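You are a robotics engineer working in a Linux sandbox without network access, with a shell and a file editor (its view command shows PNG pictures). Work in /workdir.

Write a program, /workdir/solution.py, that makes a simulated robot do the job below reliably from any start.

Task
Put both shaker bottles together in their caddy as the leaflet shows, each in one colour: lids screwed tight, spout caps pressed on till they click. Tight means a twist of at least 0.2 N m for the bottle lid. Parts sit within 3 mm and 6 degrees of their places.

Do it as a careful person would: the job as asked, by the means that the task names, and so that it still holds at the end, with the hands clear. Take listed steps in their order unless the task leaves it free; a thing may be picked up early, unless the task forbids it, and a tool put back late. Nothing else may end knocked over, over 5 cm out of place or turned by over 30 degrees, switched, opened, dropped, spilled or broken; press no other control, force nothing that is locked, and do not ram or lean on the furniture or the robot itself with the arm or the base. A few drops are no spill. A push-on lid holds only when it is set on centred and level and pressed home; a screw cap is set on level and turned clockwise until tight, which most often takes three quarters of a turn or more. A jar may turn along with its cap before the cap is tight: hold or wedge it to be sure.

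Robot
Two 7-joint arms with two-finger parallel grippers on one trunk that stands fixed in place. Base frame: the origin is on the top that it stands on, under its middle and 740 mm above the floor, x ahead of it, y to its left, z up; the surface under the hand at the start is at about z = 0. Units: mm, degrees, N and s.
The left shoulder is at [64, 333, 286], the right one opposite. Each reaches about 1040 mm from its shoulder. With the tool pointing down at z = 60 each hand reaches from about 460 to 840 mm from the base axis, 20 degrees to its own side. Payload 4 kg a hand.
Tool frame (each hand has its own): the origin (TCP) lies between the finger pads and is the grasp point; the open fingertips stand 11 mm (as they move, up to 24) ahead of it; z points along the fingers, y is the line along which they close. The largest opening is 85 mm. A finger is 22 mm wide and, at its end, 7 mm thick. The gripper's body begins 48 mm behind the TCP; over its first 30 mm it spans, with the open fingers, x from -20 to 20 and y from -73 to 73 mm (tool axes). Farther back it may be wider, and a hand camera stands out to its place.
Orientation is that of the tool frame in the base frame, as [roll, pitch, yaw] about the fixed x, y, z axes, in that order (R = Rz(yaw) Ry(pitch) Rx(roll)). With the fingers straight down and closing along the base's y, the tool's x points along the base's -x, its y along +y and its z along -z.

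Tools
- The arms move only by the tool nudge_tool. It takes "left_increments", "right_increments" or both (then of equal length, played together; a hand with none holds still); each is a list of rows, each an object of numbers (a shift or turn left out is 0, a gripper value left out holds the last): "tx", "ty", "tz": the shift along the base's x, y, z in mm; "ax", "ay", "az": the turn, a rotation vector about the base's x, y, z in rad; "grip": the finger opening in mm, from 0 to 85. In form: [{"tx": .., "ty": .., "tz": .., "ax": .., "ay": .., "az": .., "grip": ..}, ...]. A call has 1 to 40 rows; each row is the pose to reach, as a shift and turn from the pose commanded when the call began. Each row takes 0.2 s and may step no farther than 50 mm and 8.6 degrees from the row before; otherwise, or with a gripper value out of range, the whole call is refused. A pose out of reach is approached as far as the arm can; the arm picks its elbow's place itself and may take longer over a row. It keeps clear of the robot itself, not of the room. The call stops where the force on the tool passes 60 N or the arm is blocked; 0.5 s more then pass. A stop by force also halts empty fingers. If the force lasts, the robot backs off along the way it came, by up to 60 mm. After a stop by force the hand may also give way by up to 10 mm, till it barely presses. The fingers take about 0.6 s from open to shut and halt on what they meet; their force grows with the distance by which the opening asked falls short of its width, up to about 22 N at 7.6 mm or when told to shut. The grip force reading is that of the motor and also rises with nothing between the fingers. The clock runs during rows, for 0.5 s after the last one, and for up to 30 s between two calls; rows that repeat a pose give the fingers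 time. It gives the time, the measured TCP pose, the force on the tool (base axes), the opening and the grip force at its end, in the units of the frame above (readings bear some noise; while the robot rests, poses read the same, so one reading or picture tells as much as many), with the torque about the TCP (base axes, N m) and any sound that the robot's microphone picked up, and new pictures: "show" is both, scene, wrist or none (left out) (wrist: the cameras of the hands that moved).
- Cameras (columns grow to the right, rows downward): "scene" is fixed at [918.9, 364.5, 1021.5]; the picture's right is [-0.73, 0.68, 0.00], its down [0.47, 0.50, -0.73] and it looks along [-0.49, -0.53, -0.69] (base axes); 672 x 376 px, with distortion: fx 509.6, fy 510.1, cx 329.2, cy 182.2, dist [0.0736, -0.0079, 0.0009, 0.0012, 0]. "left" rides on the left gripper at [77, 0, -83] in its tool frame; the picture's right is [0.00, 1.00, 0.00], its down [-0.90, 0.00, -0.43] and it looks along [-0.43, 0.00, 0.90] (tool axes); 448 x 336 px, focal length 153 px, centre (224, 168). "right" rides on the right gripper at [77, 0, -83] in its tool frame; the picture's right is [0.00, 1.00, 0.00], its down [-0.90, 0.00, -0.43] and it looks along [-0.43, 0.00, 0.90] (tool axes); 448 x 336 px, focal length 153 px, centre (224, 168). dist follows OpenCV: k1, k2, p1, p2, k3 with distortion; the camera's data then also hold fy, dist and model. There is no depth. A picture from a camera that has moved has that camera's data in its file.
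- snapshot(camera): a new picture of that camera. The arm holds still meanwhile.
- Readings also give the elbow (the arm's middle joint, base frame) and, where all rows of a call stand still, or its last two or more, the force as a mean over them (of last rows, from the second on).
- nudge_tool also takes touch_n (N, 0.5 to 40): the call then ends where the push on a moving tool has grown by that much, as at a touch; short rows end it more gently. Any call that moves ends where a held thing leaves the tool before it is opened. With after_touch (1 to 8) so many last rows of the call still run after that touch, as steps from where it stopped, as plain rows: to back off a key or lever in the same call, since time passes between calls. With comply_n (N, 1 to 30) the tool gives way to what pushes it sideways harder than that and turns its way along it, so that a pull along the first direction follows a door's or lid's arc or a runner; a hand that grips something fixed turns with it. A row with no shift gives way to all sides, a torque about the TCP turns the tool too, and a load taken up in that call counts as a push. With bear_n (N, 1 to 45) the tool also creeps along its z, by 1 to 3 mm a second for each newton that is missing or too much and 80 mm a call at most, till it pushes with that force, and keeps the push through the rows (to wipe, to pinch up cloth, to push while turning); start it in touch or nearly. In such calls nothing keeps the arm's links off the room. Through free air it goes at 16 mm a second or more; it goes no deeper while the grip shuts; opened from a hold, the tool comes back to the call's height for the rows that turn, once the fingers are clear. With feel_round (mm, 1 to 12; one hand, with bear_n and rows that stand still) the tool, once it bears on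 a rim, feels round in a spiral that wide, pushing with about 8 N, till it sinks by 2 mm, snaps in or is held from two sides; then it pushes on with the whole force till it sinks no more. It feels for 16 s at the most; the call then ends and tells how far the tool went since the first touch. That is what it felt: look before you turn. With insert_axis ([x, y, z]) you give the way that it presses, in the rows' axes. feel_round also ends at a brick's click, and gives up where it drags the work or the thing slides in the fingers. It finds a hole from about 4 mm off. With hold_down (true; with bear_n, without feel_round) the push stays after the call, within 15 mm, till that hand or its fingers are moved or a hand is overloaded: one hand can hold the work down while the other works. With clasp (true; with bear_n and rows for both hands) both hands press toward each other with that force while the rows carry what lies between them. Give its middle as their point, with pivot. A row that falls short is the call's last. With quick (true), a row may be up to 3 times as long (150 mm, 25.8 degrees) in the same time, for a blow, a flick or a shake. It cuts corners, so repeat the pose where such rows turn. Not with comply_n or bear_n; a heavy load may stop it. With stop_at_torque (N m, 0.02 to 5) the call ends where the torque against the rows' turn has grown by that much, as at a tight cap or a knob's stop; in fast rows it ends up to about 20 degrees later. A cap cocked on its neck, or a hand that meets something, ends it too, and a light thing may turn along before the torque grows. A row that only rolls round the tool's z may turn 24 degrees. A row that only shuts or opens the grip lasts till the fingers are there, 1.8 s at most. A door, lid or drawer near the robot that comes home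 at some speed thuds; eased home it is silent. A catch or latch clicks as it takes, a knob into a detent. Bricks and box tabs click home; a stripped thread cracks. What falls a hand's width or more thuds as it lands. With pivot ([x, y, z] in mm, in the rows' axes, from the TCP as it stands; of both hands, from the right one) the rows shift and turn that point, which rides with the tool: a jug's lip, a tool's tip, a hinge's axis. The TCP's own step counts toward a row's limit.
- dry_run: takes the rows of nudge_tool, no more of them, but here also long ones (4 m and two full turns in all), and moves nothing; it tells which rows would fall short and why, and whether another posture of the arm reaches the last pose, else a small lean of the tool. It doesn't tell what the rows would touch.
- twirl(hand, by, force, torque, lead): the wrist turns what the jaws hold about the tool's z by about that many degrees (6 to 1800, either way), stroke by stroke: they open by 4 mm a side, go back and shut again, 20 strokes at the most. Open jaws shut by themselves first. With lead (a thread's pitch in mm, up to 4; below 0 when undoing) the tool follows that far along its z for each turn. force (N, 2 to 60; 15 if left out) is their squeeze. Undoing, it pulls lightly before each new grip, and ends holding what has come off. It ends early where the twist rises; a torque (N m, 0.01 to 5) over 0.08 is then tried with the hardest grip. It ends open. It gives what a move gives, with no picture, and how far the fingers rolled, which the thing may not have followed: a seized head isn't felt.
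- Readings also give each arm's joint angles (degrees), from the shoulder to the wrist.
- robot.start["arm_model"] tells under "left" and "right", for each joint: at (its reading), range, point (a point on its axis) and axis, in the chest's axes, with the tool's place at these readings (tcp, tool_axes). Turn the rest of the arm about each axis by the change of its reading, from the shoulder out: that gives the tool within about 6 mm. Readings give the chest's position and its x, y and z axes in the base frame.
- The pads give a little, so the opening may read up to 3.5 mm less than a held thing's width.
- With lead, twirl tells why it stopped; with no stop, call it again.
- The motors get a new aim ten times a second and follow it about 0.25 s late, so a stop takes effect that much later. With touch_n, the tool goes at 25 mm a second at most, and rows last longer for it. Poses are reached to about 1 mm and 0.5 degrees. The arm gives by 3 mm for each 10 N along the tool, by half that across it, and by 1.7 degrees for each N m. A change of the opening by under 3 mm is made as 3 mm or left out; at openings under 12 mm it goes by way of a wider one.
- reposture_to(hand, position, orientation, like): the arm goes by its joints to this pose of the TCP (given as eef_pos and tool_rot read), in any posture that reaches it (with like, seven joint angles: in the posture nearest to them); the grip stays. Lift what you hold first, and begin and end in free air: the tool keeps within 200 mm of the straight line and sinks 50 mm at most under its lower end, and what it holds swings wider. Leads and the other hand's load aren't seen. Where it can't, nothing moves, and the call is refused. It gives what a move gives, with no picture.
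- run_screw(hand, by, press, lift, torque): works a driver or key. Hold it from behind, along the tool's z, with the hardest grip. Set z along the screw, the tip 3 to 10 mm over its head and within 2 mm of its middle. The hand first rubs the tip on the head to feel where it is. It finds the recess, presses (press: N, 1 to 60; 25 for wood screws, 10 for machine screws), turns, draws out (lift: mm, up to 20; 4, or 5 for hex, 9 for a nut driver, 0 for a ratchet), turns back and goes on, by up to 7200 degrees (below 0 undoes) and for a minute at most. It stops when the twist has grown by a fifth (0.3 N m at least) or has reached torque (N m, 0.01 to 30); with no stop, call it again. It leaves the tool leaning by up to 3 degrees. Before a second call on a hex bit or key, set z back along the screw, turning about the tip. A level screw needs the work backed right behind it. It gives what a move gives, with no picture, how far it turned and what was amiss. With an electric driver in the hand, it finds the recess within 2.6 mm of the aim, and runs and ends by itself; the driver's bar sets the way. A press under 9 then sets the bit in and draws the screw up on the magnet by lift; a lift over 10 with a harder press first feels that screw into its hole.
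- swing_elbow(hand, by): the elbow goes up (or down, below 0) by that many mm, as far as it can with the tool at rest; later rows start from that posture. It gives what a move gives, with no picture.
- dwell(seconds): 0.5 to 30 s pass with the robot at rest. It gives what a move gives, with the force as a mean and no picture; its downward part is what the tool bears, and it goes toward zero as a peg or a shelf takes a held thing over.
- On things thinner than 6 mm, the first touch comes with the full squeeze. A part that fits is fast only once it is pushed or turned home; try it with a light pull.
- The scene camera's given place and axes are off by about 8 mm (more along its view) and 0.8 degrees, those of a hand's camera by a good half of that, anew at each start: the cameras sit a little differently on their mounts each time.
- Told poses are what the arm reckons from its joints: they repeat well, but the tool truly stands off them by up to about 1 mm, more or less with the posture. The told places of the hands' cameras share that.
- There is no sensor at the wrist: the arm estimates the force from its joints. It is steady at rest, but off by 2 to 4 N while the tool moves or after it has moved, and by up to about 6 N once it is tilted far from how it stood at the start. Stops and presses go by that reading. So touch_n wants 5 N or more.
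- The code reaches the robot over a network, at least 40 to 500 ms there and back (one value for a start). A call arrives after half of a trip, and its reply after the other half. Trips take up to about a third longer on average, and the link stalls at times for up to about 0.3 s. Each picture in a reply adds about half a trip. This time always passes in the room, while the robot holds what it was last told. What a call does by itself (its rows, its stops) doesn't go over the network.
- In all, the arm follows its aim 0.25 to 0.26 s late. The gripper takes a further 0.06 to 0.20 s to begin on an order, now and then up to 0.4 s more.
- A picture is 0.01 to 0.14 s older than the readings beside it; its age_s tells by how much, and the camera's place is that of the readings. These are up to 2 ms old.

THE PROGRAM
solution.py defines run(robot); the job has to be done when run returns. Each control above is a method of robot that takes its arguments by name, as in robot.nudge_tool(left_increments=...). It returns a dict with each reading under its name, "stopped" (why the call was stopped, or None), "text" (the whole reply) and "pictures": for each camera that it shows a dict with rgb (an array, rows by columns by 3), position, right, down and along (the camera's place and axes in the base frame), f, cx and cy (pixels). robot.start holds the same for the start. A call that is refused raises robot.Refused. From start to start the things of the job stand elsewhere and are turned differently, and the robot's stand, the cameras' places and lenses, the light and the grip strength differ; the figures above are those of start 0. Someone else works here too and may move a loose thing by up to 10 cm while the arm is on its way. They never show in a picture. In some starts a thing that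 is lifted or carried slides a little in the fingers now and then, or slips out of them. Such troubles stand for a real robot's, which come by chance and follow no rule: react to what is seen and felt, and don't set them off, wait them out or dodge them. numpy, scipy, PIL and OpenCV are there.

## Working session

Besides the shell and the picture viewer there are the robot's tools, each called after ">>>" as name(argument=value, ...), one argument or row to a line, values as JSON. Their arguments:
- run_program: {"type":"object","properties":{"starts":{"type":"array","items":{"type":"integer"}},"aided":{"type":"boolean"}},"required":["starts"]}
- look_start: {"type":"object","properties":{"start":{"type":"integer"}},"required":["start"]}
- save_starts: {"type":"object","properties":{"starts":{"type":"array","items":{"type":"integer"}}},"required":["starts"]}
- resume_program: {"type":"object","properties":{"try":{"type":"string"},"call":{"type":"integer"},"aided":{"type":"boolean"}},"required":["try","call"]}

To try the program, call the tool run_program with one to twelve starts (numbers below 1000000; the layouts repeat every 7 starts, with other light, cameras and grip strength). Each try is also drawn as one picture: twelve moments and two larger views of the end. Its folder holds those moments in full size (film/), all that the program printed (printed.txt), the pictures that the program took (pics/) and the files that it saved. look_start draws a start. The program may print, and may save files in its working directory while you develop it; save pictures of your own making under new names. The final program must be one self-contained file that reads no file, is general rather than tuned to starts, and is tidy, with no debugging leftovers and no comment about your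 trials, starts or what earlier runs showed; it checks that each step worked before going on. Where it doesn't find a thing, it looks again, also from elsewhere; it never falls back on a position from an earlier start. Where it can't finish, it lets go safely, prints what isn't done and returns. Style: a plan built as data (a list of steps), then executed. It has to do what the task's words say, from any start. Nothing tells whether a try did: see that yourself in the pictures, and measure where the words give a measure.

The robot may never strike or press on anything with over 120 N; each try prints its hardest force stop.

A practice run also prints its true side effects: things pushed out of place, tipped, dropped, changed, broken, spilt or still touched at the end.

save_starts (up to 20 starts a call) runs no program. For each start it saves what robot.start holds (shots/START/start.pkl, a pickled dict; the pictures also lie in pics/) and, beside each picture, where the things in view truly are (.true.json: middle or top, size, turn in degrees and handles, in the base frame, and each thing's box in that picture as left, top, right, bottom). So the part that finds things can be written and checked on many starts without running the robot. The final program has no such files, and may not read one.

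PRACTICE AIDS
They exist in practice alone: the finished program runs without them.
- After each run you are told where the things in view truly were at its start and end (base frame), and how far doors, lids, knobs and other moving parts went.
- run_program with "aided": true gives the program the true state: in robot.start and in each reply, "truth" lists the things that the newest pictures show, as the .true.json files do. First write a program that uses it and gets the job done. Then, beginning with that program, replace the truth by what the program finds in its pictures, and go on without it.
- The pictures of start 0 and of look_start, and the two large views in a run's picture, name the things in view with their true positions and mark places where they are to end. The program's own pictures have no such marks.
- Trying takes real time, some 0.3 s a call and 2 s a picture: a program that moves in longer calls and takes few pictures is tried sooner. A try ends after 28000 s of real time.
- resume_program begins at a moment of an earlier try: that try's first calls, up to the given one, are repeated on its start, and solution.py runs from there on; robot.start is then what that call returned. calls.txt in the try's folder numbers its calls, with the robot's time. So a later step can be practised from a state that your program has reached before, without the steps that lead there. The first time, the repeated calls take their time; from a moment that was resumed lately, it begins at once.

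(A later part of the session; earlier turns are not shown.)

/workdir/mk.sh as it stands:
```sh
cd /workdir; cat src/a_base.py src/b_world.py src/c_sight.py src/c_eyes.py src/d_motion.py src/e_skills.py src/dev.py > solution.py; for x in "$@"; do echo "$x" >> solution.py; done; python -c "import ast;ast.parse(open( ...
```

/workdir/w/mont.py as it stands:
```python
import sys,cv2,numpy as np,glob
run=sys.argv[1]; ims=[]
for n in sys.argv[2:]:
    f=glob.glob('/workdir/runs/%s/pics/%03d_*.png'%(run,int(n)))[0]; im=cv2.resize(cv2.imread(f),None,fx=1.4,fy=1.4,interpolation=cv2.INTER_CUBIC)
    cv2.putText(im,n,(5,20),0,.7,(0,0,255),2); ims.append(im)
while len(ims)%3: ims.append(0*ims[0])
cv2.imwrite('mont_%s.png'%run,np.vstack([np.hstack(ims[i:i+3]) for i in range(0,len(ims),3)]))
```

>>> run_program(
  starts=[112,113,114,115,116,117,118,119,120,121,122,123],
)

```text
start 112: the program ran to its end; ended at 1173 s after 603 calls; force stops 0; side effects: none; picture: runs/041_start112/film.png
truly, at the start (base frame, mm): bottle caddy middle [205.0, -308.0, 17.0], turned 98.0 degrees; shaker bottle middle [180.0, -595.0, 62.0], turned 90.0 degrees; mixing ball middle [290.0, -595.0, 18.0], turned 90.0 degrees; strainer grid middle [240.0, -57.0, 17.0], turned 87.0 degrees; shaker bottle middle [180.0, -685.0, 52.0], turned 90.0 degrees; mixing ball middle [290.0, -685.0, 18.0], turned 90.0 degrees; strainer grid middle [244.0, 33.0, 17.0], turned 87.0 degrees; bottle lid middle [159.0, 37.0, 22.0], turned 87.0 degrees; spout cap middle [319.0, 30.0, 12.0], turned 87.0 degrees; bottle lid middle [155.0, -53.0, 22.0], turned 87.0 degrees; spout cap middle [315.0, -60.0, 12.0], turned 87.0 degrees; bottle tray middle [230.0, -640.0, 8.0], turned 90.0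 degrees; napkin middle [49.0, -957.0, 18.0], its own corners [[84.0, -911.0, 1.0], [134.0, -979.0, 15.0], [20.0, -1058.0, 1.0], [-68.0, -847.0, 1.0]], 32% lying open; bottle lid tray middle [232.0, -12.0, 8.0], turned 87.0 degrees
truly, at the end (base frame, mm): bottle caddy middle [205.0, -308.0, 17.0], turned 98.0 degrees; shaker bottle middle [214.0, -357.0, 68.0], turned 149.0 degrees; mixing ball middle [200.0, -267.0, 29.0], turned 166.0 degrees; shaker bottle middle [198.0, -259.0, 58.0], turned -167.0 degrees; bottle lid middle [214.0, -357.0, 132.0], turned 179.0 degrees; spout cap middle [214.0, -357.0, 148.0], turned 28.0 degrees; bottle lid middle [198.0, -259.0, 112.0], turned -94.0 degrees; spout cap middle [198.0, -259.0, 128.0], turned 72.0 degrees; bottle tray middle [230.0, -640.0, 8.0], turned 90.0 degrees; napkin middle [49.0, -957.0, 18.0], its own corners [[84.0, -911.0, 1.0], [134.0, -979.0, 15.0], [20.0, -1058.0, 1.0], [-68.0, -847.0, 1.0]], 32% lying open
Both shakers stand assembled in the caddy.

start 113: the program ran to its end; ended at 994 s after 612 calls; force stops 0; side effects: none; picture: runs/041_start113/film.png
truly, at the start (base frame, mm): bottle caddy middle [206.0, -323.0, 17.0], turned 103.0 degrees; shaker bottle middle [180.0, -595.0, 62.0], turned 90.0 degrees; mixing ball middle [290.0, -595.0, 18.0], turned 90.0 degrees; strainer grid middle [219.0, -52.0, 17.0], turned 91.0 degrees; shaker bottle middle [180.0, -685.0, 52.0], turned 90.0 degrees; mixing ball middle [290.0, -685.0, 18.0], turned 90.0 degrees; strainer grid middle [217.0, 38.0, 17.0], turned 91.0 degrees; bottle lid middle [132.0, 37.0, 22.0], turned 91.0 degrees; spout cap middle [292.0, 40.0, 12.0], turned 91.0 degrees; bottle lid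 middle [134.0, -53.0, 22.0], turned 91.0 degrees; spout cap middle [294.0, -50.0, 12.0], turned 91.0 degrees; bottle tray middle [230.0, -640.0, 8.0], turned 90.0 degrees; napkin middle [49.0, -957.0, 18.0], its own corners [[84.0, -911.0, 1.0], [134.0, -979.0, 15.0], [20.0, -1058.0, 1.0], [-68.0, -847.0, 1.0]], 32% lying open; bottle lid tray middle [208.0, -7.0, 8.0], turned 91.0 degrees
truly, at the end (base frame, mm): bottle caddy middle [206.0, -324.0, 17.0], turned 103.0 degrees; shaker bottle middle [218.0, -373.0, 68.0], turned 130.0 degrees; strainer grid middle [217.0, -373.0, 125.0], turned 16.0 degrees; shaker bottle middle [196.0, -275.0, 58.0], turned 176.0 degrees; bottle lid middle [218.0, -373.0, 132.0], turned 177.0 degrees; spout cap middle [218.0, -373.0, 148.0], turned 16.0 degrees; bottle lid middle [196.0, -275.0, 112.0], turned -91.0 degrees; spout cap middle [196.0, -275.0, 128.0], turned 61.0 degrees; bottle tray middle [230.0, -640.0, 8.0], turned 90.0 degrees; napkin middle [49.0, -957.0, 18.0], its own corners [[84.0, -911.0, 1.0], [134.0, -979.0, 15.0], [20.0, -1058.0, 1.0], [-68.0, -847.0, 1.0]], 32% lying open
Both shakers stand assembled in the caddy.

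start 114: the program ran to its end; ended at 989 s after 624 calls; force stops 0; side effects: none; picture: runs/041_start114/film.png
truly, at the start (base frame, mm): bottle caddy middle [205.0, -378.0, 17.0], turned -94.0 degrees; shaker bottle middle [229.0, -118.0, 62.0], turned -90.0 degrees; mixing ball middle [119.0, -118.0, 18.0], turned -90.0 degrees; strainer grid middle [161.0, -660.0, 17.0], turned -96.0 degrees; shaker bottle middle [229.0, -28.0, 52.0], turned -90.0 degrees; mixing ball middle [119.0, -28.0, 18.0], turned -90.0 degrees; strainer grid middle [151.0, -750.0, 17.0], turned -96.0 degrees; bottle lid middle [235.0, -759.0, 22.0], turned -96.0 degrees; spout cap middle [76.0, -741.0, 12.0], turned -96.0 degrees; bottle lid middle [245.0, -670.0, 22.0], turned -96.0 degrees; spout cap middle [86.0, -652.0, 12.0], turned -96.0 degrees; bottle lid tray middle [166.0, -706.0, 8.0], turned -96.0 degrees; shaker leaflet middle [479.0, -355.0, 133.0], turned -85.0 degrees; napkin middle [351.0, 257.0, 18.0], its own corners [[315.0, 211.0, 1.0], [266.0, 279.0, 15.0], [380.0, 358.0, 1.0], [467.0, 147.0, 1.0]], 32% lying open
truly, at the end (base frame, mm): bottle caddy middle [206.0, -378.0, 17.0], turned -94.0 degrees; shaker bottle middle [209.0, -328.0, 68.0], turned -109.0 degrees; mixing ball middle [198.0, -431.0, 29.0], turned 157.0 degrees; shaker bottle middle [203.0, -427.0, 58.0], turned 171.0 degrees; bottle lid middle [209.0, -328.0, 132.0], turned 155.0 degrees; spout cap middle [209.0, -328.0, 148.0], turned -8.0 degrees; bottle lid middle [203.0, -427.0, 112.0], turned 103.0 degrees; spout cap middle [203.0, -427.0, 128.0], turned -47.0 degrees; napkin middle [351.0, 257.0, 18.0], its own corners [[315.0, 211.0, 1.0], [266.0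, 279.0, 15.0], [380.0, 358.0, 1.0], [467.0, 147.0, 1.0]], 32% lying open; bottle lid tray middle [166.0, -706.0, 8.0], turned -96.0 degrees
Both shakers stand assembled in the caddy.

start 115: the program ran to its end; ended at 943 s after 617 calls; force stops 0; side effects: none; picture: runs/041_start115/film.png
truly, at the start (base frame, mm): bottle caddy middle [222.0, -382.0, 17.0], turned 127.0 degrees; shaker bottle middle [180.0, -595.0, 62.0], turned 90.0 degrees; mixing ball middle [290.0, -595.0, 18.0], turned 90.0 degrees; strainer grid middle [237.0, -48.0, 17.0], turned 103.0 degrees; shaker bottle middle [180.0, -685.0, 52.0], turned 90.0 degrees; mixing ball middle [290.0, -685.0, 18.0], turned 90.0 degrees; strainer grid middle [218.0, 39.0, 17.0], turned 103.0 degrees; bottle lid middle [135.0, 21.0, 22.0], turned 103.0 degrees; spout cap middle [291.0, 56.0, 12.0], turned 103.0 degrees; bottle lid middle [155.0, -67.0, 22.0], turned 103.0 degrees; spout cap middle [311.0, -32.0, 12.0], turned 103.0 degrees; bottle tray middle [230.0, -640.0, 8.0], turned 90.0 degrees; napkin middle [49.0, -957.0, 18.0], its own corners [[84.0, -911.0, 1.0], [134.0, -979.0, 15.0], [20.0, -1058.0, 1.0], [-68.0, -847.0, 1.0]], 32% lying open; bottle lid tray middle [218.0, -7.0, 8.0], turned 103.0 degrees
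truly, at the end (base frame, mm): bottle caddy middle [223.0, -381.0, 17.0], turned 127.0 degrees; shaker bottle middle [254.0, -421.0, 68.0], turned 131.0 degrees; mixing ball middle [187.0, -334.0, 29.0], turned 110.0 degrees; strainer grid middle [255.0, -421.0, 125.0], turned 33.0 degrees; shaker bottle middle [192.0, -341.0, 58.0], turned 151.0 degrees; bottle lid middle [254.0, -421.0, 132.0], turned 175.0 degrees; spout cap middle [254.0, -421.0, 148.0], turned 25.0 degrees; bottle lid middle [192.0, -341.0, 112.0], turned -165.0 degrees; spout cap middle [192.0, -341.0, 128.0], turned 42.0 degrees; bottle tray middle [230.0, -640.0, 8.0], turned 90.0 degrees; napkin middle [49.0, -957.0, 18.0], its own corners [[84.0, -911.0, 1.0], [134.0, -979.0, 15.0], [20.0, -1058.0, 1.0], [-68.0, -847.0, 1.0]], 32% lying open
Both shakers stand assembled in the caddy.

start 116: the program ran to its end; ended at 1046 s after 612 calls; force stops 0; side effects: none; picture: runs/041_start116/film.png
truly, at the start (base frame, mm): bottle caddy middle [195.0, -352.0, 17.0], turned 99.0 degrees; shaker bottle middle [172.0, -587.0, 62.0], turned 93.0 degrees; mixing ball middle [282.0, -582.0, 18.0], turned 93.0 degrees; strainer grid middle [227.0, -61.0, 17.0], turned 87.0 degrees; shaker bottle middle [176.0, -677.0, 52.0], turned 93.0 degrees; mixing ball middle [286.0, -672.0, 18.0], turned 93.0 degrees; strainer grid middle [232.0, 29.0, 17.0], turned 87.0 degrees; bottle lid middle [147.0, 33.0, 22.0], turned 87.0 degrees; spout cap middle [307.0, 24.0, 12.0], turned 87.0 degrees; bottle lid middle [143.0, -57.0, 22.0], turned 87.0 degrees; spout cap middle [302.0, -65.0, 12.0], turned 87.0 degrees; bottle tray middle [224.0, -629.0, 8.0], turned 93.0 degrees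; bottle lid tray middle [220.0, -16.0, 8.0], turned 87.0 degrees
truly, at the end (base frame, mm): bottle caddy middle [196.0, -352.0, 17.0], turned 98.0 degrees; shaker bottle middle [204.0, -401.0, 68.0], turned 134.0 degrees; strainer grid middle [204.0, -402.0, 125.0], turned -8.0 degrees; shaker bottle middle [188.0, -303.0, 58.0], turned 180.0 degrees; mixing ball middle [193.0, -303.0, 29.0], turned 124.0 degrees; bottle lid middle [204.0, -401.0, 132.0], turned 160.0 degrees; spout cap middle [204.0, -401.0, 148.0], turned -4.0 degrees; bottle lid middle [188.0, -303.0, 112.0], turned -64.0 degrees; spout cap middle [188.0, -303.0, 128.0], turned 64.0 degrees; bottle tray middle [224.0, -629.0, 8.0], turned 93.0 degrees; napkin middle [49.0, -957.0, 18.0], its own corners [[84.0, -911.0, 1.0], [134.0, -979.0, 15.0], [20.0, -1058.0, 1.0], [-68.0, -847.0, 1.0]], 32% lying open
Both shakers stand assembled in the caddy.

start 117: the program ran to its end; ended at 1086 s after 613 calls; force stops 0; side effects: none; picture: runs/041_start117/film.png
truly, at the start (base frame, mm): bottle caddy middle [214.0, -319.0, 17.0], turned 102.0 degrees; shaker bottle middle [230.0, -545.0, 62.0], turned 90.0 degrees; mixing ball middle [340.0, -545.0, 18.0], turned 90.0 degrees; strainer grid middle [293.0, 5.0, 17.0], turned 90.0 degrees; shaker bottle middle [230.0, -635.0, 52.0], turned 90.0 degrees; mixing ball middle [340.0, -635.0, 18.0], turned 90.0 degrees; strainer grid middle [293.0, 95.0, 17.0], turned 90.0 degrees; bottle lid middle [208.0, 94.0, 22.0], turned 90.0 degrees; spout cap middle [368.0, 95.0, 12.0], turned 90.0 degrees; bottle lid middle [208.0, 4.0, 22.0], turned 90.0 degrees; spout cap middle [368.0, 5.0, 12.0], turned 90.0 degrees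; bottle lid tray middle [283.0, 50.0, 8.0], turned 90.0 degrees; napkin middle [99.0, -907.0, 18.0], its own corners [[134.0, -861.0, 1.0], [184.0, -929.0, 15.0], [70.0, -1008.0, 1.0], [-18.0, -797.0, 1.0]], 32% lying open; bottle tray middle [280.0, -590.0, 8.0], turned 90.0 degrees
truly, at the end (base frame, mm): bottle caddy middle [214.0, -318.0, 17.0], turned 103.0 degrees; shaker bottle middle [227.0, -368.0, 68.0], turned 132.0 degrees; mixing ball middle [199.0, -277.0, 29.0], turned 144.0 degrees; shaker bottle middle [203.0, -270.0, 58.0], turned 173.0 degrees; bottle lid middle [227.0, -368.0, 132.0], turned 177.0 degrees; spout cap middle [227.0, -368.0, 148.0], turned 30.0 degrees; bottle lid middle [203.0, -270.0, 112.0], turned -111.0 degrees; spout cap middle [203.0, -270.0, 128.0], turned 60.0 degrees; napkin middle [99.0, -907.0, 18.0], its own corners [[134.0, -861.0, 1.0], [184.0, -929.0, 15.0], [70.0, -1008.0, 1.0], [-18.0, -797.0, 1.0]], 32% lying open; bottle tray middle [280.0, -590.0, 8.0], turned 90.0 degrees
Both shakers stand assembled in the caddy.

start 118: the program ran to its end; ended at 1447 s after 768 calls; force stops 0; side effects: none; picture: runs/041_start118/film.png
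truly, at the start (base frame, mm): bottle caddy middle [200.0, -351.0, 17.0], turned 77.0 degrees; shaker bottle middle [172.0, -599.0, 62.0], turned 91.0 degrees; mixing ball middle [282.0, -597.0, 18.0], turned 91.0 degrees; strainer grid middle [262.0, -57.0, 17.0], turned 100.0 degrees; shaker bottle middle [173.0, -689.0, 52.0], turned 91.0 degrees; mixing ball middle [283.0, -687.0, 18.0], turned 91.0 degrees; strainer grid middle [247.0, 32.0, 17.0], turned 100.0 degrees; bottle lid middle [163.0, 17.0, 22.0], turned 100.0 degrees; spout cap middle [321.0, 44.0, 12.0], turned 100.0 degrees; bottle lid middle [179.0, -72.0, 22.0], turned 100.0 degrees; spout cap middle [336.0, -44.0, 12.0], turned 100.0 degrees; bottle tray middle [222.0, -643.0, 8.0], turned 91.0 degrees; napkin middle [49.0, -957.0, 18.0], its own corners [[84.0, -911.0, 1.0], [134.0, -979.0, 15.0], [20.0, -1058.0, 1.0], [-68.0, -847.0, 1.0]], 32% lying open; bottle lid tray middle [245.0, -15.0, 8.0], turned 100.0 degrees
truly, at the end (base frame, mm): bottle caddy middle [205.0, -354.0, 17.0], turned 80.0 degrees; shaker bottle middle [197.0, -404.0, 68.0], turned 142.0 degrees; mixing ball middle [212.0, -313.0, 29.0], turned 139.0 degrees; shaker bottle middle [213.0, -306.0, 58.0], turned 150.0 degrees; bottle lid middle [197.0, -404.0, 132.0], turned 172.0 degrees; spout cap middle [197.0, -404.0, 148.0], turned 10.0 degrees; bottle lid middle [213.0, -306.0, 112.0], turned -97.0 degrees; spout cap middle [213.0, -306.0, 128.0], turned 90.0 degrees; bottle tray middle [222.0, -643.0, 8.0], turned 91.0 degrees; napkin middle [49.0, -957.0, 18.0], its own corners [[84.0, -911.0, 1.0], [134.0, -979.0, 15.0], [20.0, -1058.0, 1.0], [-68.0, -847.0, 1.0]], 32% lying open
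Mishap: the teal bottle does not go into its place
Mishap: the teal bottle has slipped out of the fingers
Both shakers stand assembled in the caddy.

start 119: the program ran to its end; ended at 1112 s after 600 calls; force stops 0; side effects: none; picture: runs/041_start119/film.png
truly, at the start (base frame, mm): bottle caddy middle [205.0, -308.0, 17.0], turned 98.0 degrees; shaker bottle middle [180.0, -595.0, 62.0], turned 90.0 degrees; mixing ball middle [290.0, -595.0, 18.0], turned 90.0 degrees; strainer grid middle [240.0, -57.0, 17.0], turned 87.0 degrees; shaker bottle middle [180.0, -685.0, 52.0], turned 90.0 degrees; mixing ball middle [290.0, -685.0, 18.0], turned 90.0 degrees; strainer grid middle [244.0, 33.0, 17.0], turned 87.0 degrees; bottle lid middle [159.0, 37.0, 22.0], turned 87.0 degrees; spout cap middle [319.0, 30.0, 12.0], turned 87.0 degrees; bottle lid middle [155.0, -53.0, 22.0], turned 87.0 degrees; spout cap middle [315.0, -60.0, 12.0], turned 87.0 degrees; bottle tray middle [230.0, -640.0, 8.0], turned 90.0 degrees; napkin middle [49.0, -957.0, 18.0], its own corners [[85.0, -911.0, 1.0], [134.0, -979.0, 15.0], [20.0, -1058.0, 1.0], [-67.0, -847.0, 1.0]], 32% lying open; bottle lid tray middle [232.0, -12.0, 8.0], turned 87.0 degrees; shaker leaflet middle [-107.0, -367.0, 133.0], turned 89.0 degrees
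truly, at the end (base frame, mm): bottle caddy middle [206.0, -307.0, 17.0], turned 99.0 degrees; shaker bottle middle [214.0, -356.0, 68.0], turned 149.0 degrees; mixing ball middle [195.0, -266.0, 29.0], turned 163.0 degrees; shaker bottle middle [197.0, -258.0, 58.0], turned -167.0 degrees; bottle lid middle [214.0, -356.0, 132.0], turned 177.0 degrees; spout cap middle [214.0, -356.0, 148.0], turned 28.0 degrees; bottle lid middle [197.0, -258.0, 112.0], turned -95.0 degrees; spout cap middle [197.0, -258.0, 128.0], turned 72.0 degrees; bottle tray middle [230.0, -640.0, 8.0], turned 90.0 degrees; napkin middle [49.0, -957.0, 18.0], its own corners [[85.0, -911.0, 1.0], [134.0, -979.0, 15.0], [20.0, -1058.0, 1.0], [-67.0, -847.0, 1.0]], 32% lying open
Both shakers stand assembled in the caddy.

start 120: the program ran to its end; ended at 1287 s after 790 calls; force stops 0; side effects: none; picture: runs/041_start120/film.png
truly, at the start (base frame, mm): bottle caddy middle [206.0, -323.0, 17.0], turned 103.0 degrees; shaker bottle middle [180.0, -595.0, 62.0], turned 90.0 degrees; mixing ball middle [290.0, -595.0, 18.0], turned 90.0 degrees; strainer grid middle [219.0, -52.0, 17.0], turned 91.0 degrees; shaker bottle middle [180.0, -685.0, 52.0], turned 90.0 degrees; mixing ball middle [290.0, -685.0, 18.0], turned 90.0 degrees; strainer grid middle [217.0, 38.0, 17.0], turned 91.0 degrees; bottle lid middle [132.0, 37.0, 22.0], turned 91.0 degrees; spout cap middle [292.0, 40.0, 12.0], turned 91.0 degrees; bottle lid middle [134.0, -53.0, 22.0], turned 91.0 degrees; spout cap middle [294.0, -50.0, 12.0], turned 91.0 degrees; bottle tray middle [230.0, -640.0, 8.0], turned 90.0 degrees; napkin middle [49.0, -957.0, 18.0], its own corners [[85.0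, -911.0, 1.0], [134.0, -979.0, 15.0], [20.0, -1058.0, 1.0], [-67.0, -847.0, 1.0]], 32% lying open; bottle lid tray middle [208.0, -7.0, 8.0], turned 91.0 degrees
truly, at the end (base frame, mm): bottle caddy middle [205.0, -323.0, 17.0], turned 102.0 degrees; shaker bottle middle [216.0, -373.0, 68.0], turned 129.0 degrees; mixing ball middle [191.0, -276.0, 29.0], turned 151.0 degrees; shaker bottle middle [193.0, -275.0, 58.0], turned 167.0 degrees; bottle lid middle [216.0, -373.0, 132.0], turned 177.0 degrees; spout cap middle [216.0, -373.0, 148.0], turned 16.0 degrees; bottle lid middle [193.0, -275.0, 112.0], turned -98.0 degrees; spout cap middle [193.0, -275.0, 129.0], turned 76.0 degrees; bottle tray middle [230.0, -640.0, 8.0], turned 90.0 degrees; napkin middle [49.0, -957.0, 18.0], its own corners [[85.0, -911.0, 1.0], [134.0, -979.0, 15.0], [20.0, -1058.0, 1.0], [-67.0, -847.0, 1.0]], 32% lying open
Mishap: the yellow cap is not in its place
Mishap: no way to take the yellow cap
Mishap: no way to take the yellow cap
Mishap: no way to take the yellow cap
Mishap: no way to take the yellow cap
Mishap: no way to take the yellow cap
Mishap: no way to take the yellow cap
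Mishap: no way to take the yellow cap
Not done: press the spout caps on (yellow cap); take the hands away

start 121: the program ran to its end; ended at 1159 s after 611 calls; force stops 0; side effects: none; picture: runs/041_start121/film.png
truly, at the start (base frame, mm): bottle caddy middle [205.0, -378.0, 17.0], turned -94.0 degrees; shaker bottle middle [229.0, -118.0, 62.0], turned -90.0 degrees; mixing ball middle [119.0, -118.0, 18.0], turned -90.0 degrees; strainer grid middle [161.0, -660.0, 17.0], turned -96.0 degrees; shaker bottle middle [229.0, -28.0, 52.0], turned -90.0 degrees; mixing ball middle [119.0, -28.0, 18.0], turned -90.0 degrees; strainer grid middle [151.0, -750.0, 17.0], turned -96.0 degrees; bottle lid middle [235.0, -759.0, 22.0], turned -96.0 degrees; spout cap middle [76.0, -741.0, 12.0], turned -96.0 degrees; bottle lid middle [245.0, -670.0, 22.0], turned -96.0 degrees; spout cap middle [86.0, -652.0, 12.0], turned -96.0 degrees; bottle lid tray middle [166.0, -706.0, 8.0], turned -96.0 degrees; bottle tray middle [179.0, -73.0, 8.0], turned -90.0 degrees; napkin middle [351.0, 257.0, 18.0], its own corners [[315.0, 211.0, 1.0], [266.0, 279.0, 15.0], [380.0, 358.0, 1.0], [467.0, 147.0, 1.0]], 32% lying open; shaker leaflet middle [479.0, -355.0, 133.0], turned -85.0 degrees
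truly, at the end (base frame, mm): bottle caddy middle [204.0, -379.0, 17.0], turned -95.0 degrees; shaker bottle middle [207.0, -328.0, 68.0], turned -108.0 degrees; mixing ball middle [206.0, -431.0, 29.0], turned -156.0 degrees; shaker bottle middle [199.0, -429.0, 58.0], turned 166.0 degrees; bottle lid middle [207.0, -328.0, 132.0], turned 139.0 degrees; spout cap middle [207.0, -328.0, 148.0], turned -7.0 degrees; bottle lid middle [199.0, -429.0, 112.0], turned 99.0 degrees; spout cap middle [199.0, -429.0, 128.0], turned -51.0 degrees; napkin middle [351.0, 257.0, 18.0], its own corners [[315.0, 211.0, 1.0], [266.0, 279.0, 15.0], [380.0, 358.0, 1.0], [467.0, 147.0, 1.0]], 32% lying open; bottle lid tray middle [166.0, -706.0, 8.0], turned -96.0 degrees
Mishap: the right arm was stopped: stopped (right hand): the arm was blocked (hand on something outside); the commanded pose is now the measured one
Both shakers stand assembled in the caddy.

start 122: the program ran to its end; ended at 904 s after 586 calls; force stops 0; side effects: none; picture: runs/041_start122/film.png
truly, at the start (base frame, mm): bottle caddy middle [222.0, -382.0, 17.0], turned 127.0 degrees; shaker bottle middle [180.0, -595.0, 62.0], turned 90.0 degrees; mixing ball middle [290.0, -595.0, 18.0], turned 90.0 degrees; strainer grid middle [237.0, -48.0, 17.0], turned 103.0 degrees; shaker bottle middle [180.0, -685.0, 52.0], turned 90.0 degrees; mixing ball middle [290.0, -685.0, 18.0], turned 90.0 degrees; strainer grid middle [218.0, 40.0, 17.0], turned 103.0 degrees; bottle lid middle [135.0, 21.0, 22.0], turned 103.0 degrees; spout cap middle [291.0, 56.0, 12.0], turned 103.0 degrees; bottle lid middle [155.0, -67.0, 22.0], turned 103.0 degrees; spout cap middle [311.0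, -32.0, 12.0], turned 103.0 degrees; bottle lid tray middle [218.0, -7.0, 8.0], turned 103.0 degrees; bottle tray middle [230.0, -640.0, 8.0], turned 90.0 degrees; napkin middle [49.0, -957.0, 18.0], its own corners [[85.0, -911.0, 1.0], [134.0, -979.0, 15.0], [20.0, -1058.0, 1.0], [-67.0, -847.0, 1.0]], 32% lying open
truly, at the end (base frame, mm): bottle caddy middle [223.0, -381.0, 17.0], turned 128.0 degrees; shaker bottle middle [253.0, -421.0, 68.0], turned 122.0 degrees; mixing ball middle [197.0, -345.0, 29.0], turned 140.0 degrees; strainer grid middle [253.0, -420.0, 125.0], turned 2.0 degrees; shaker bottle middle [191.0, -341.0, 58.0], turned 150.0 degrees; strainer grid middle [192.0, -341.0, 105.0], turned 36.0 degrees; bottle lid middle [253.0, -421.0, 132.0], turned 165.0 degrees; spout cap middle [253.0, -421.0, 148.0], turned 12.0 degrees; bottle lid middle [191.0, -341.0, 112.0], turned -150.0 degrees; spout cap middle [191.0, -341.0, 128.0], turned 43.0 degrees; bottle tray middle [230.0, -640.0, 8.0], turned 90.0 degrees; napkin middle [49.0, -957.0, 18.0], its own corners [[85.0, -911.0, 1.0], [134.0, -979.0, 15.0], [20.0, -1058.0, 1.0], [-67.0, -847.0, 1.0]], 32% lying open
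Both shakers stand assembled in the caddy.

start 123: the program ran to its end; ended at 1506 s after 917 calls; force stops 0; side effects: none; picture: runs/041_start123/film.png
truly, at the start (base frame, mm): bottle caddy middle [195.0, -352.0, 17.0], turned 99.0 degrees; shaker bottle middle [172.0, -587.0, 62.0], turned 93.0 degrees; mixing ball middle [282.0, -582.0, 18.0], turned 93.0 degrees; strainer grid middle [227.0, -61.0, 17.0], turned 87.0 degrees; shaker bottle middle [176.0, -677.0, 52.0], turned 93.0 degrees; mixing ball middle [286.0, -672.0, 18.0], turned 93.0 degrees; strainer grid middle [232.0, 29.0, 17.0], turned 87.0 degrees; bottle lid middle [147.0, 33.0, 22.0], turned 87.0 degrees; spout cap middle [307.0, 24.0, 12.0], turned 87.0 degrees; bottle lid middle [143.0, -57.0, 22.0], turned 87.0 degrees; spout cap middle [302.0, -65.0, 12.0], turned 87.0 degrees; bottle lid tray middle [220.0, -16.0, 8.0], turned 87.0 degrees; bottle tray middle [224.0, -629.0, 8.0], turned 93.0 degrees; napkin middle [49.0, -957.0, 18.0], its own corners [[84.0, -911.0, 1.0], [134.0, -979.0, 15.0], [20.0, -1058.0, 1.0], [-68.0, -847.0, 1.0]], 32% lying open
truly, at the end (base frame, mm): bottle caddy middle [191.0, -346.0, 17.0], turned 100.0 degrees; shaker bottle middle [200.0, -396.0, 68.0], turned 136.0 degrees; mixing ball middle [226.0, -64.0, 26.0], turned 132.0 degrees; shaker bottle middle [230.0, -84.0, 38.0], turned -47.0 degrees; bottle lid middle [200.0, -396.0, 132.0], turned 163.0 degrees; spout cap middle [307.0, 29.0, 12.0], turned 87.0 degrees; bottle lid middle [217.0, -33.0, 29.0], turned -162.0 degrees; spout cap middle [302.0, -61.0, 12.0], turned 87.0 degrees; bottle tray middle [224.0, -629.0, 8.0], turned 93.0 degrees; napkin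 middle [49.0, -957.0, 18.0], its own corners [[84.0, -911.0, 1.0], [134.0, -979.0, 15.0], [20.0, -1058.0, 1.0], [-68.0, -847.0, 1.0]], 32% lying open
Mishap: the yellow lid does not screw down
Mishap: the yellow bottle is not to be seen
Mishap: the yellow lid is not to be seen
Mishap: the yellow lid is not to be seen
Mishap: the yellow lid is not to be seen
Mishap: the yellow lid is not to be seen
Mishap: the yellow lid is not to be seen
Mishap: the yellow lid is not to be seen
Not done: screw the lids tight (yellow lid); press the spout caps on; take the hands away
```

```bash
cd /workdir && head -c 1500 runs/041_start120/calls.txt; echo; grep -n "" runs/041_start120/calls.txt | sed -n '535,600p' | cut -c1-200; ls runs/041_start120/pics | grep png | tail -75 | tr '\n' ' '
```

```text
1 1.4 s nudge_tool
2 2.4 s nudge_tool
3 3.7 s nudge_tool
4 4.7 s nudge_tool
5 12.6 s reposture_to
6 13.5 s nudge_tool
7 16.2 s reposture_to
8 18.7 s reposture_to
9 21.2 s reposture_to
10 22.2 s nudge_tool
11 22.2 s snapshot
12 24.6 s reposture_to
13 26.6 s reposture_to
14 27.6 s nudge_tool
15 27.7 s snapshot
16 33.5 s reposture_to
17 35.7 s reposture_to
18 36.7 s nudge_tool
19 36.7 s snapshot
20 46.9 s reposture_to
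21 47.8 s nudge_tool
22 50.3 s reposture_to
23 52.8 s reposture_to
24 53.8 s nudge_tool
25 53.9 s snapshot
26 56.4 s reposture_to
27 58.8 s reposture_to
28 59.7 s nudge_tool
29 59.8 s snapshot
30 67.0 s reposture_to
31 68.0 s nudge_tool
32 68.2 s snapshot
33 72.3 s reposture_to
34 73.2 s nudge_tool
35 73.3 s snapshot
36 76.3 s reposture_to
37 78.6 s reposture_to
38 79.6 s nudge_tool
39 83.6 s reposture_to
40 84.5 s nudge_tool
41 84.6 s snapshot
42 91.9 s reposture_to
43 92.9 s nudge_tool
44 92.9 s snapshot
45 97.0 s reposture_to
46 98.0 s nudge_tool
47 98.1 s snapshot
48 100.9 s reposture_to
49 103.5 s reposture_to
50 106.2 s reposture_to
51 107.1 s nudge_tool
52 107.2 s snapshot
53 114.5 s reposture_to
54 115.5 s nudge_tool
55 115.6 s snapshot
56 119.7 s reposture_to
57 120.6 s nudge_tool
58 120.7 s snapshot
59 130.4 s nudge_tool
60 133.2 s reposture_to
61 135.9 s reposture_to
62 138.9 s reposture_to
63 139.9 s nudge_tool
64 140.0 s snapshot
65 141.9 s nudge_tool
66 141.9 s snapshot
67 143.0 s nudge_tool
68 147.0 s nudge_tool
69 148.9 s nudge_tool
70 151.3 s nudge
535:535 852.6 s nudge_tool
536:536 853.8 s nudge_tool
537:537 855.9 s reposture_to
538:538 857.9 s reposture_to
539:539 858.9 s nudge_tool
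540:540 859.0 s snapshot
541:541 860.8 s nudge_tool
542:542 860.9 s snapshot
543:543 861.9 s nudge_tool
544:544 863.1 s nudge_tool
545:545 865.1 s nudge_tool
546:546 866.4 s nudge_tool
547:547 867.7 s nudge_tool
548:548 871.5 s nudge_tool
549:549 872.5 s nudge_tool
550:550 872.6 s snapshot
551:551 873.6 s nudge_tool
552:552 875.2 s nudge_tool
553:553 876.1 s nudge_tool
554:554 878.6 s nudge_tool
555:555 880.1 s nudge_tool
556:556 881.3 s nudge_tool
557:557 882.7 s nudge_tool
558:558 884.0 s nudge_tool
559:559 884.8 s nudge_tool
560:560 885.8 s nudge_tool
561:561 885.9 s snapshot
562:562 888.0 s reposture_to
563:563 890.1 s reposture_to
564:564 891.0 s nudge_tool
565:565 891.1 s snapshot
566:566 893.4 s reposture_to
567:567 895.5 s reposture_to
568:568 896.5 s nudge_tool
569:569 896.6 s snapshot
570:570 897.8 s nudge_tool
571:571 898.8 s nudge_tool
572:572 901.6 s reposture_to
573:573 904.4 s reposture_to
574:574 908.2 s reposture_to
575:575 910.7 s reposture_to
576:576 913.4 s reposture_to
577:577 914.4 s nudge_tool
578:578 914.5 s snapshot
579:579 920.5 s reposture_to
580:580 921.5 s nudge_tool
581:581 921.5 s snapshot
582:582 925.0 s reposture_to
583:583 928.2 s reposture_to
584:584 931.6 s reposture_to
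585:585 935.1 s reposture_to
586:586 936.1 s nudge_tool
587:587 939.1 s reposture_to
588:588 942.1 s reposture_to
589:589 943.5 s nudge_tool
590:590 943.5 s snapshot
591:591 945.4 s nudge_tool
592:592 948.5 s reposture_to
593:593 951.4 s reposture_to
594:594 952.4 s nudge_tool
595:595 955.4 s reposture_to
596:596 958.4 s reposture_to
597:597 961.2 s reposture_to
598:598 962.2 s nudge_tool
599:599 962.3 s snapshot
600:600 964.6 s reposture_to
352_left.png 358_left.png 365_left.png 371_left.png 377_left.png 384_left.png 390_left.png 396_left.png 402_left.png 409_left.png 415_left.png 434_right.png 436_right.png 443_right.png 454_right.png 468_left.png 471_right.png 477_right.png 483_right.png 490_right.png 496_right.png 504_right.png 510_right.png 519_right.png 526_right.png 532_right.png 538_right.png 545_right.png 554_right.png 561_right.png 569_right.png 576_right.png 592_left.png 594_left.png 602_left.png 614_left.png 618_left.png 622_left.png 631_right.png 634_right.png 644_left.png 653_right.png 657_right.png 661_right.png 670_right.png 672_right.png 679_right.png 691_right.png 708_right.png 714_right.png 717_right.png 722_right.png 726_right.png 730_right.png 740_right.png 752_left.png 755_left.png 759_left.png 767_right.png 771_right.png 775_right.png 781_left.png 785_left.png 792_right.png 796_right.png 800_right.png 808_right.png 812_right.png 816_right.png 823_right.png 827_right.png 831_right.png 838_right.png 843_right.png 847_right.png 
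```

View /workdir/runs/041_start123/film.png

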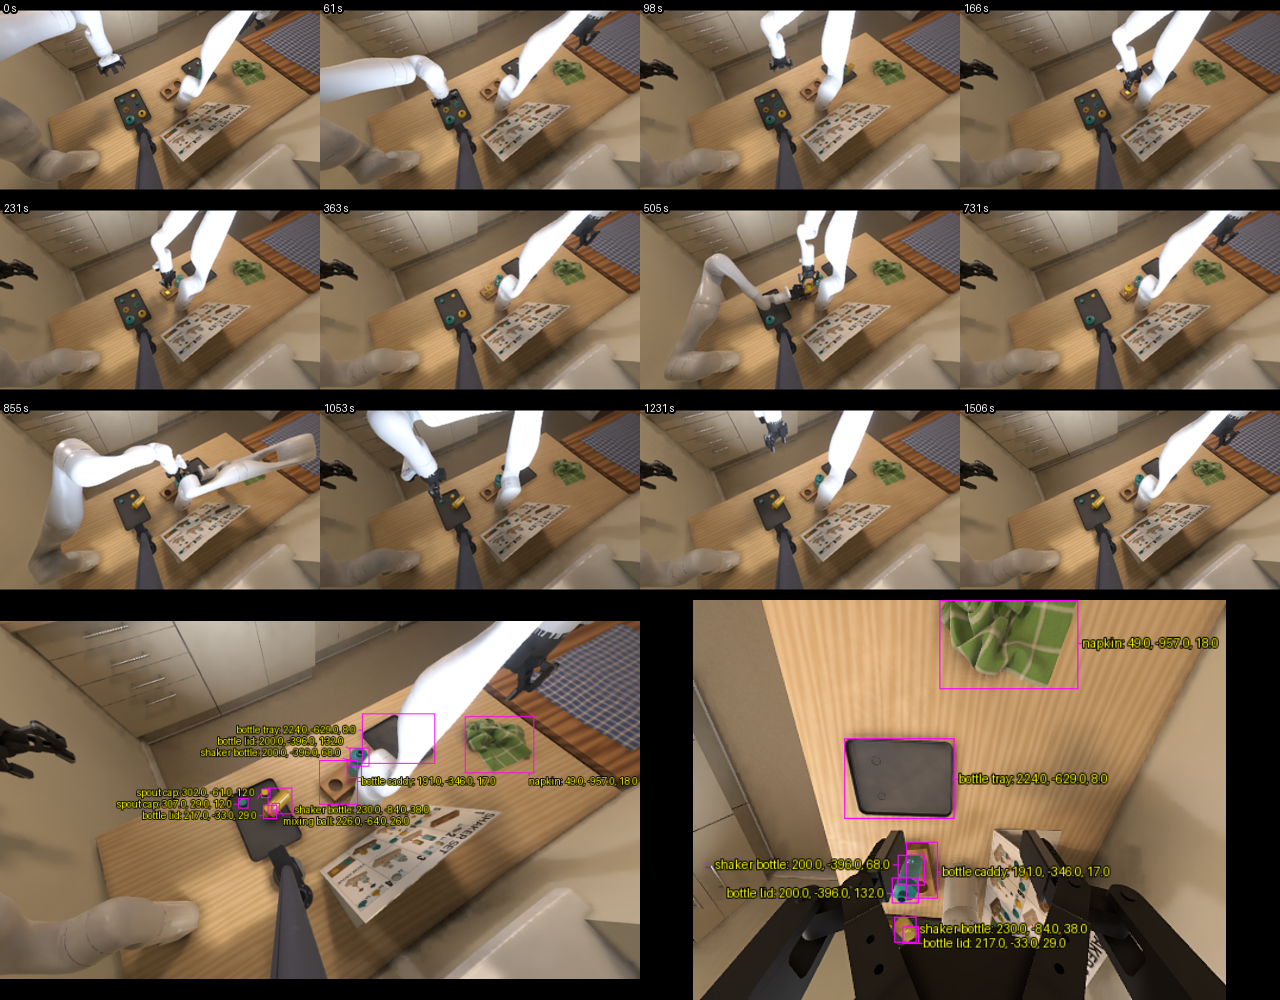

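```bash
cd /workdir && ls runs/041_start123/pics | grep png | tr '\n' ' ' | cut -c400-1800; cd w; python mont.py 041_start120 594 602 614 618 622 631
```

```text
ng 173_right.png 185_right.png 191_left.png 193_left.png 202_left.png 214_left.png 224_right.png 226_right.png 236_right.png 246_right.png 255_left.png 257_left.png 262_left.png 264_left.png 272_left.png 284_left.png 299_right.png 302_left.png 308_left.png 315_left.png 322_left.png 330_left.png 336_left.png 342_left.png 350_left.png 358_left.png 364_left.png 372_left.png 378_left.png 385_left.png 391_left.png 398_left.png 404_left.png 411_left.png 417_left.png 425_left.png 431_left.png 437_left.png 443_left.png 450_left.png 457_left.png 463_left.png 469_left.png 476_left.png 482_left.png 488_left.png 494_left.png 517_left.png 519_left.png 526_left.png 543_right.png 545_right.png 552_right.png 564_right.png 577_left.png 581_right.png 588_right.png 594_right.png 601_right.png 607_right.png 613_right.png 621_right.png 627_right.png 633_right.png 639_right.png 645_right.png 652_right.png 659_right.png 666_right.png 673_right.png 679_right.png 695_right.png 698_right.png 706_left.png 709_left.png 718_right.png 722_right.png 726_right.png 732_left.png 736_left.png 742_left.png 745_left.png 754_right.png 757_right.png 765_left.png 769_left.png 776_right.png 780_right.png 784_right.png 791_left.png 794_left.png 802_right.png 805_right.png 813_left.png 817_left.png 825_right.png 829_right.png 833_right.png 839_left.png 842_left.png 850_right.png 853_right.png 862_left.png 866_left.png 87
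```

View /workdir/w/mont_041_start120.png

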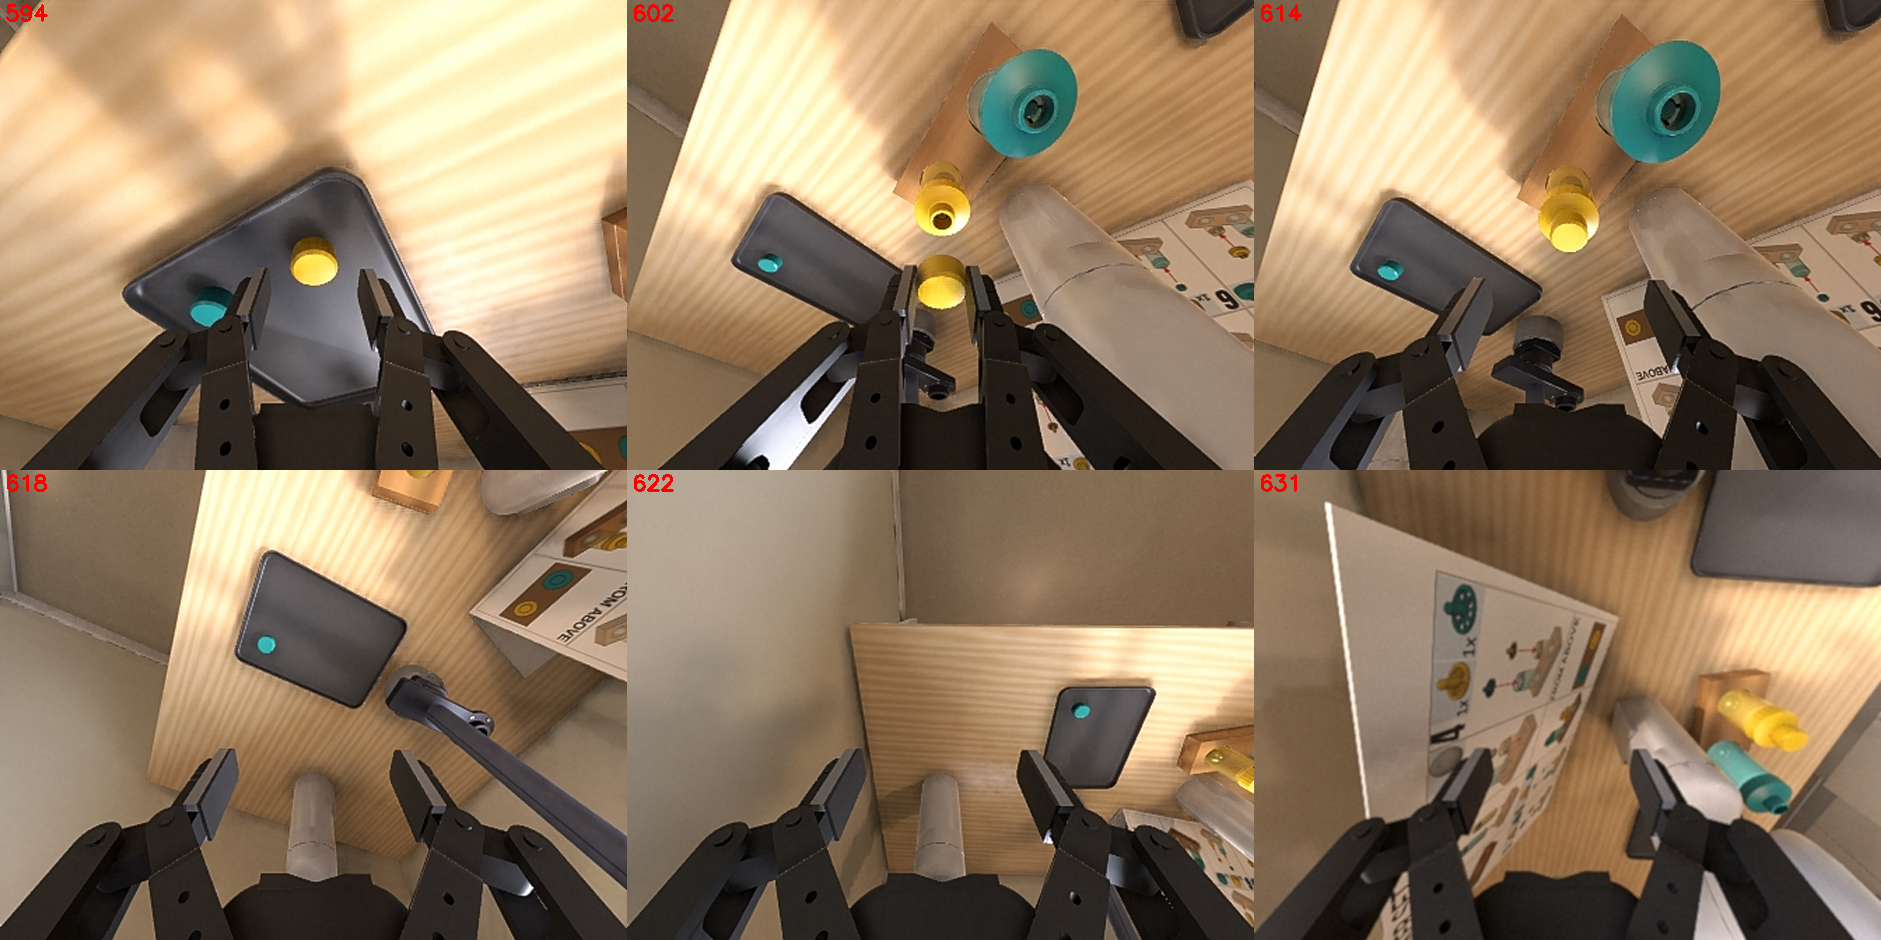

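```bash
cd /workdir/w; python mont.py 041_start123 264 272 284 299 302 308 358 417 494
```

```text
(no output)
```

View /workdir/w/mont_041_start123.png

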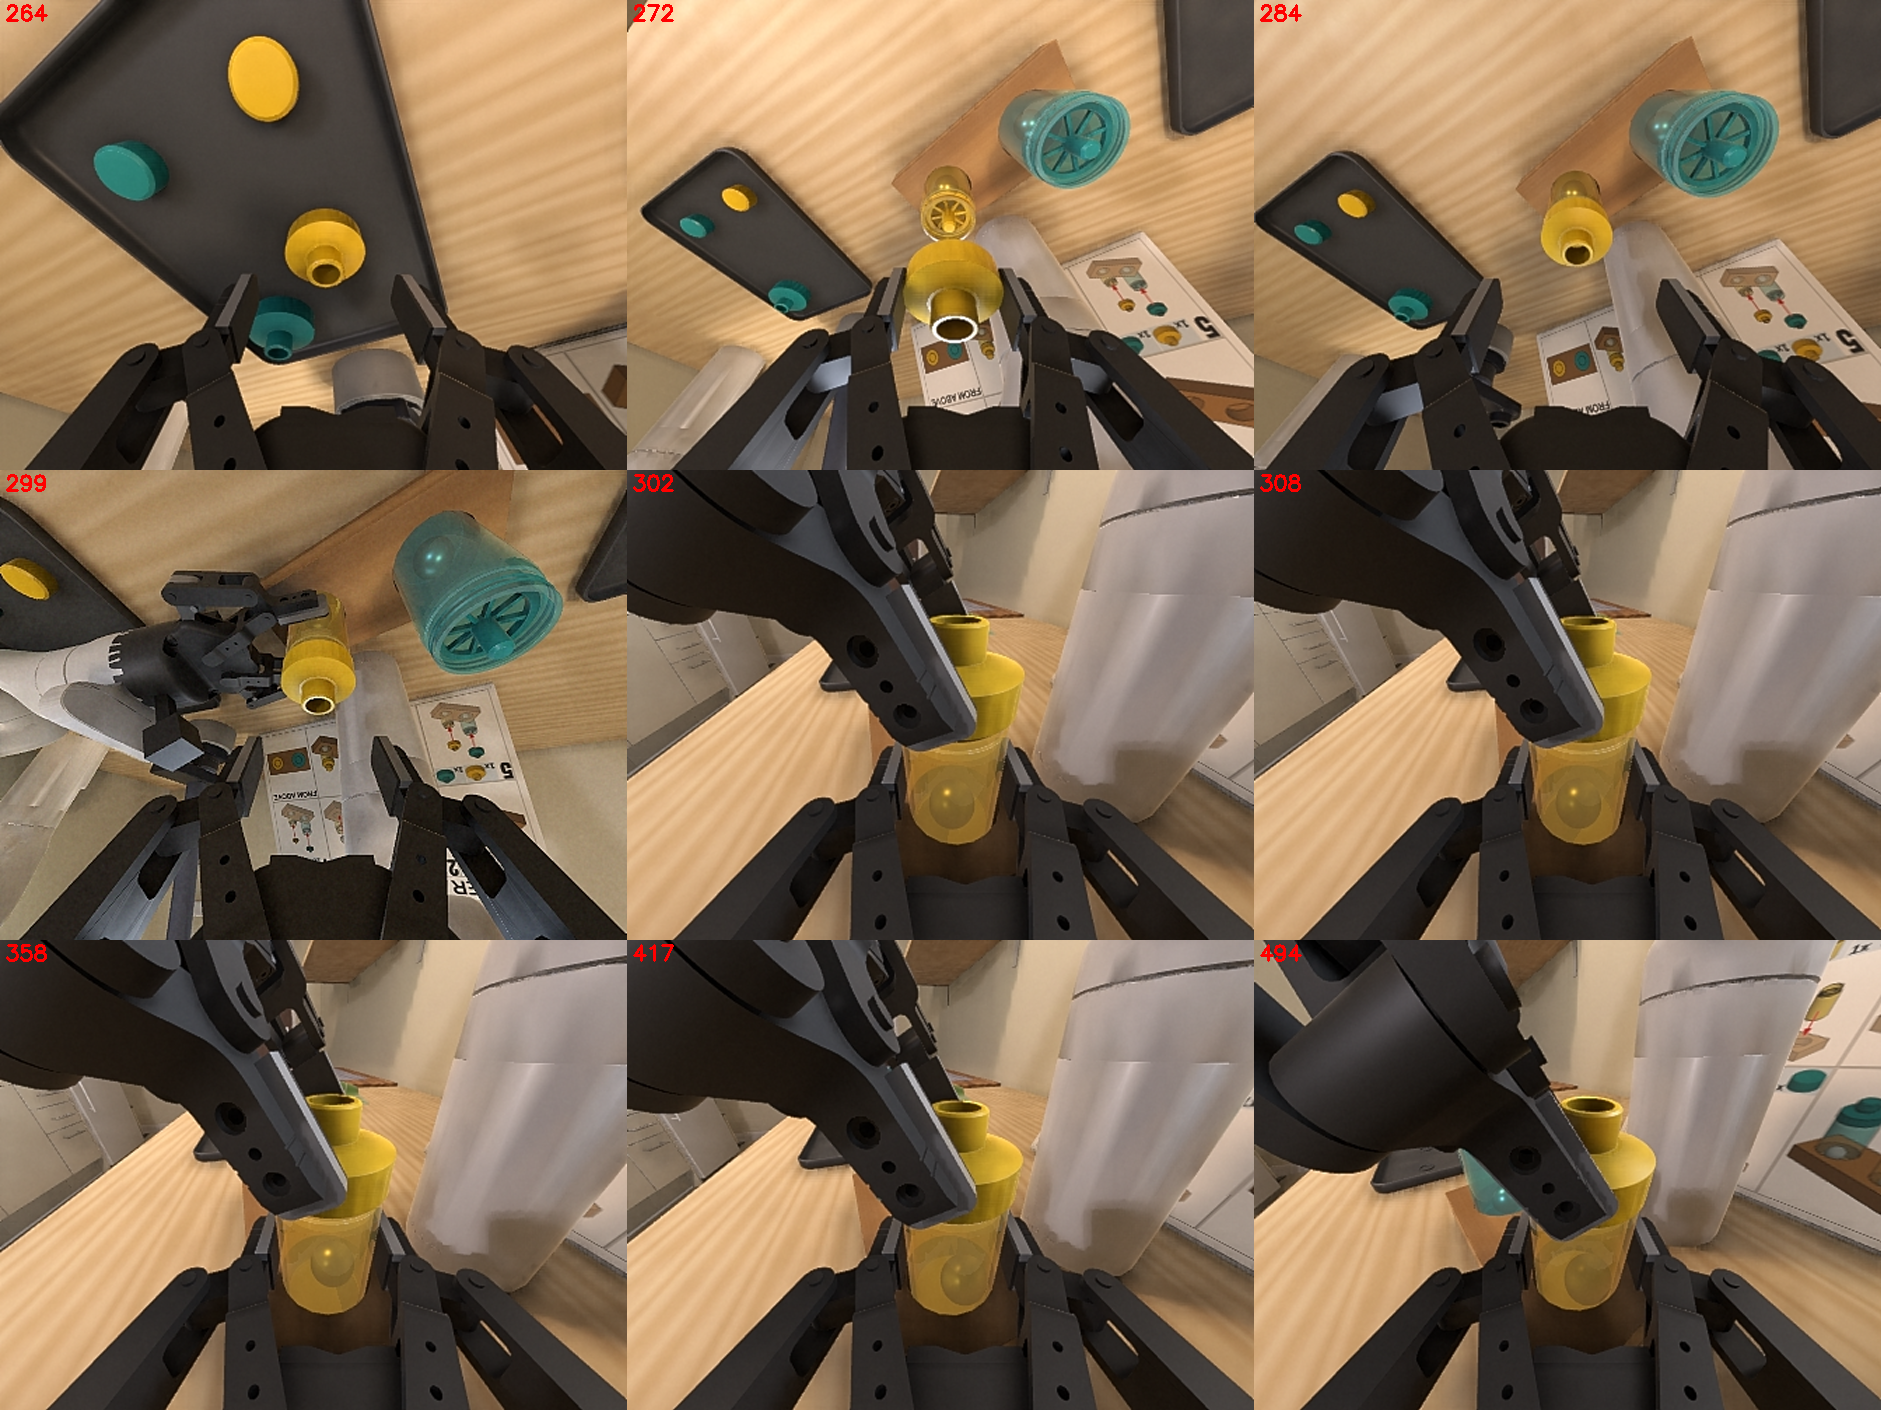

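```bash
cd /workdir && sh mk.sh
```

```text
(no output)
```

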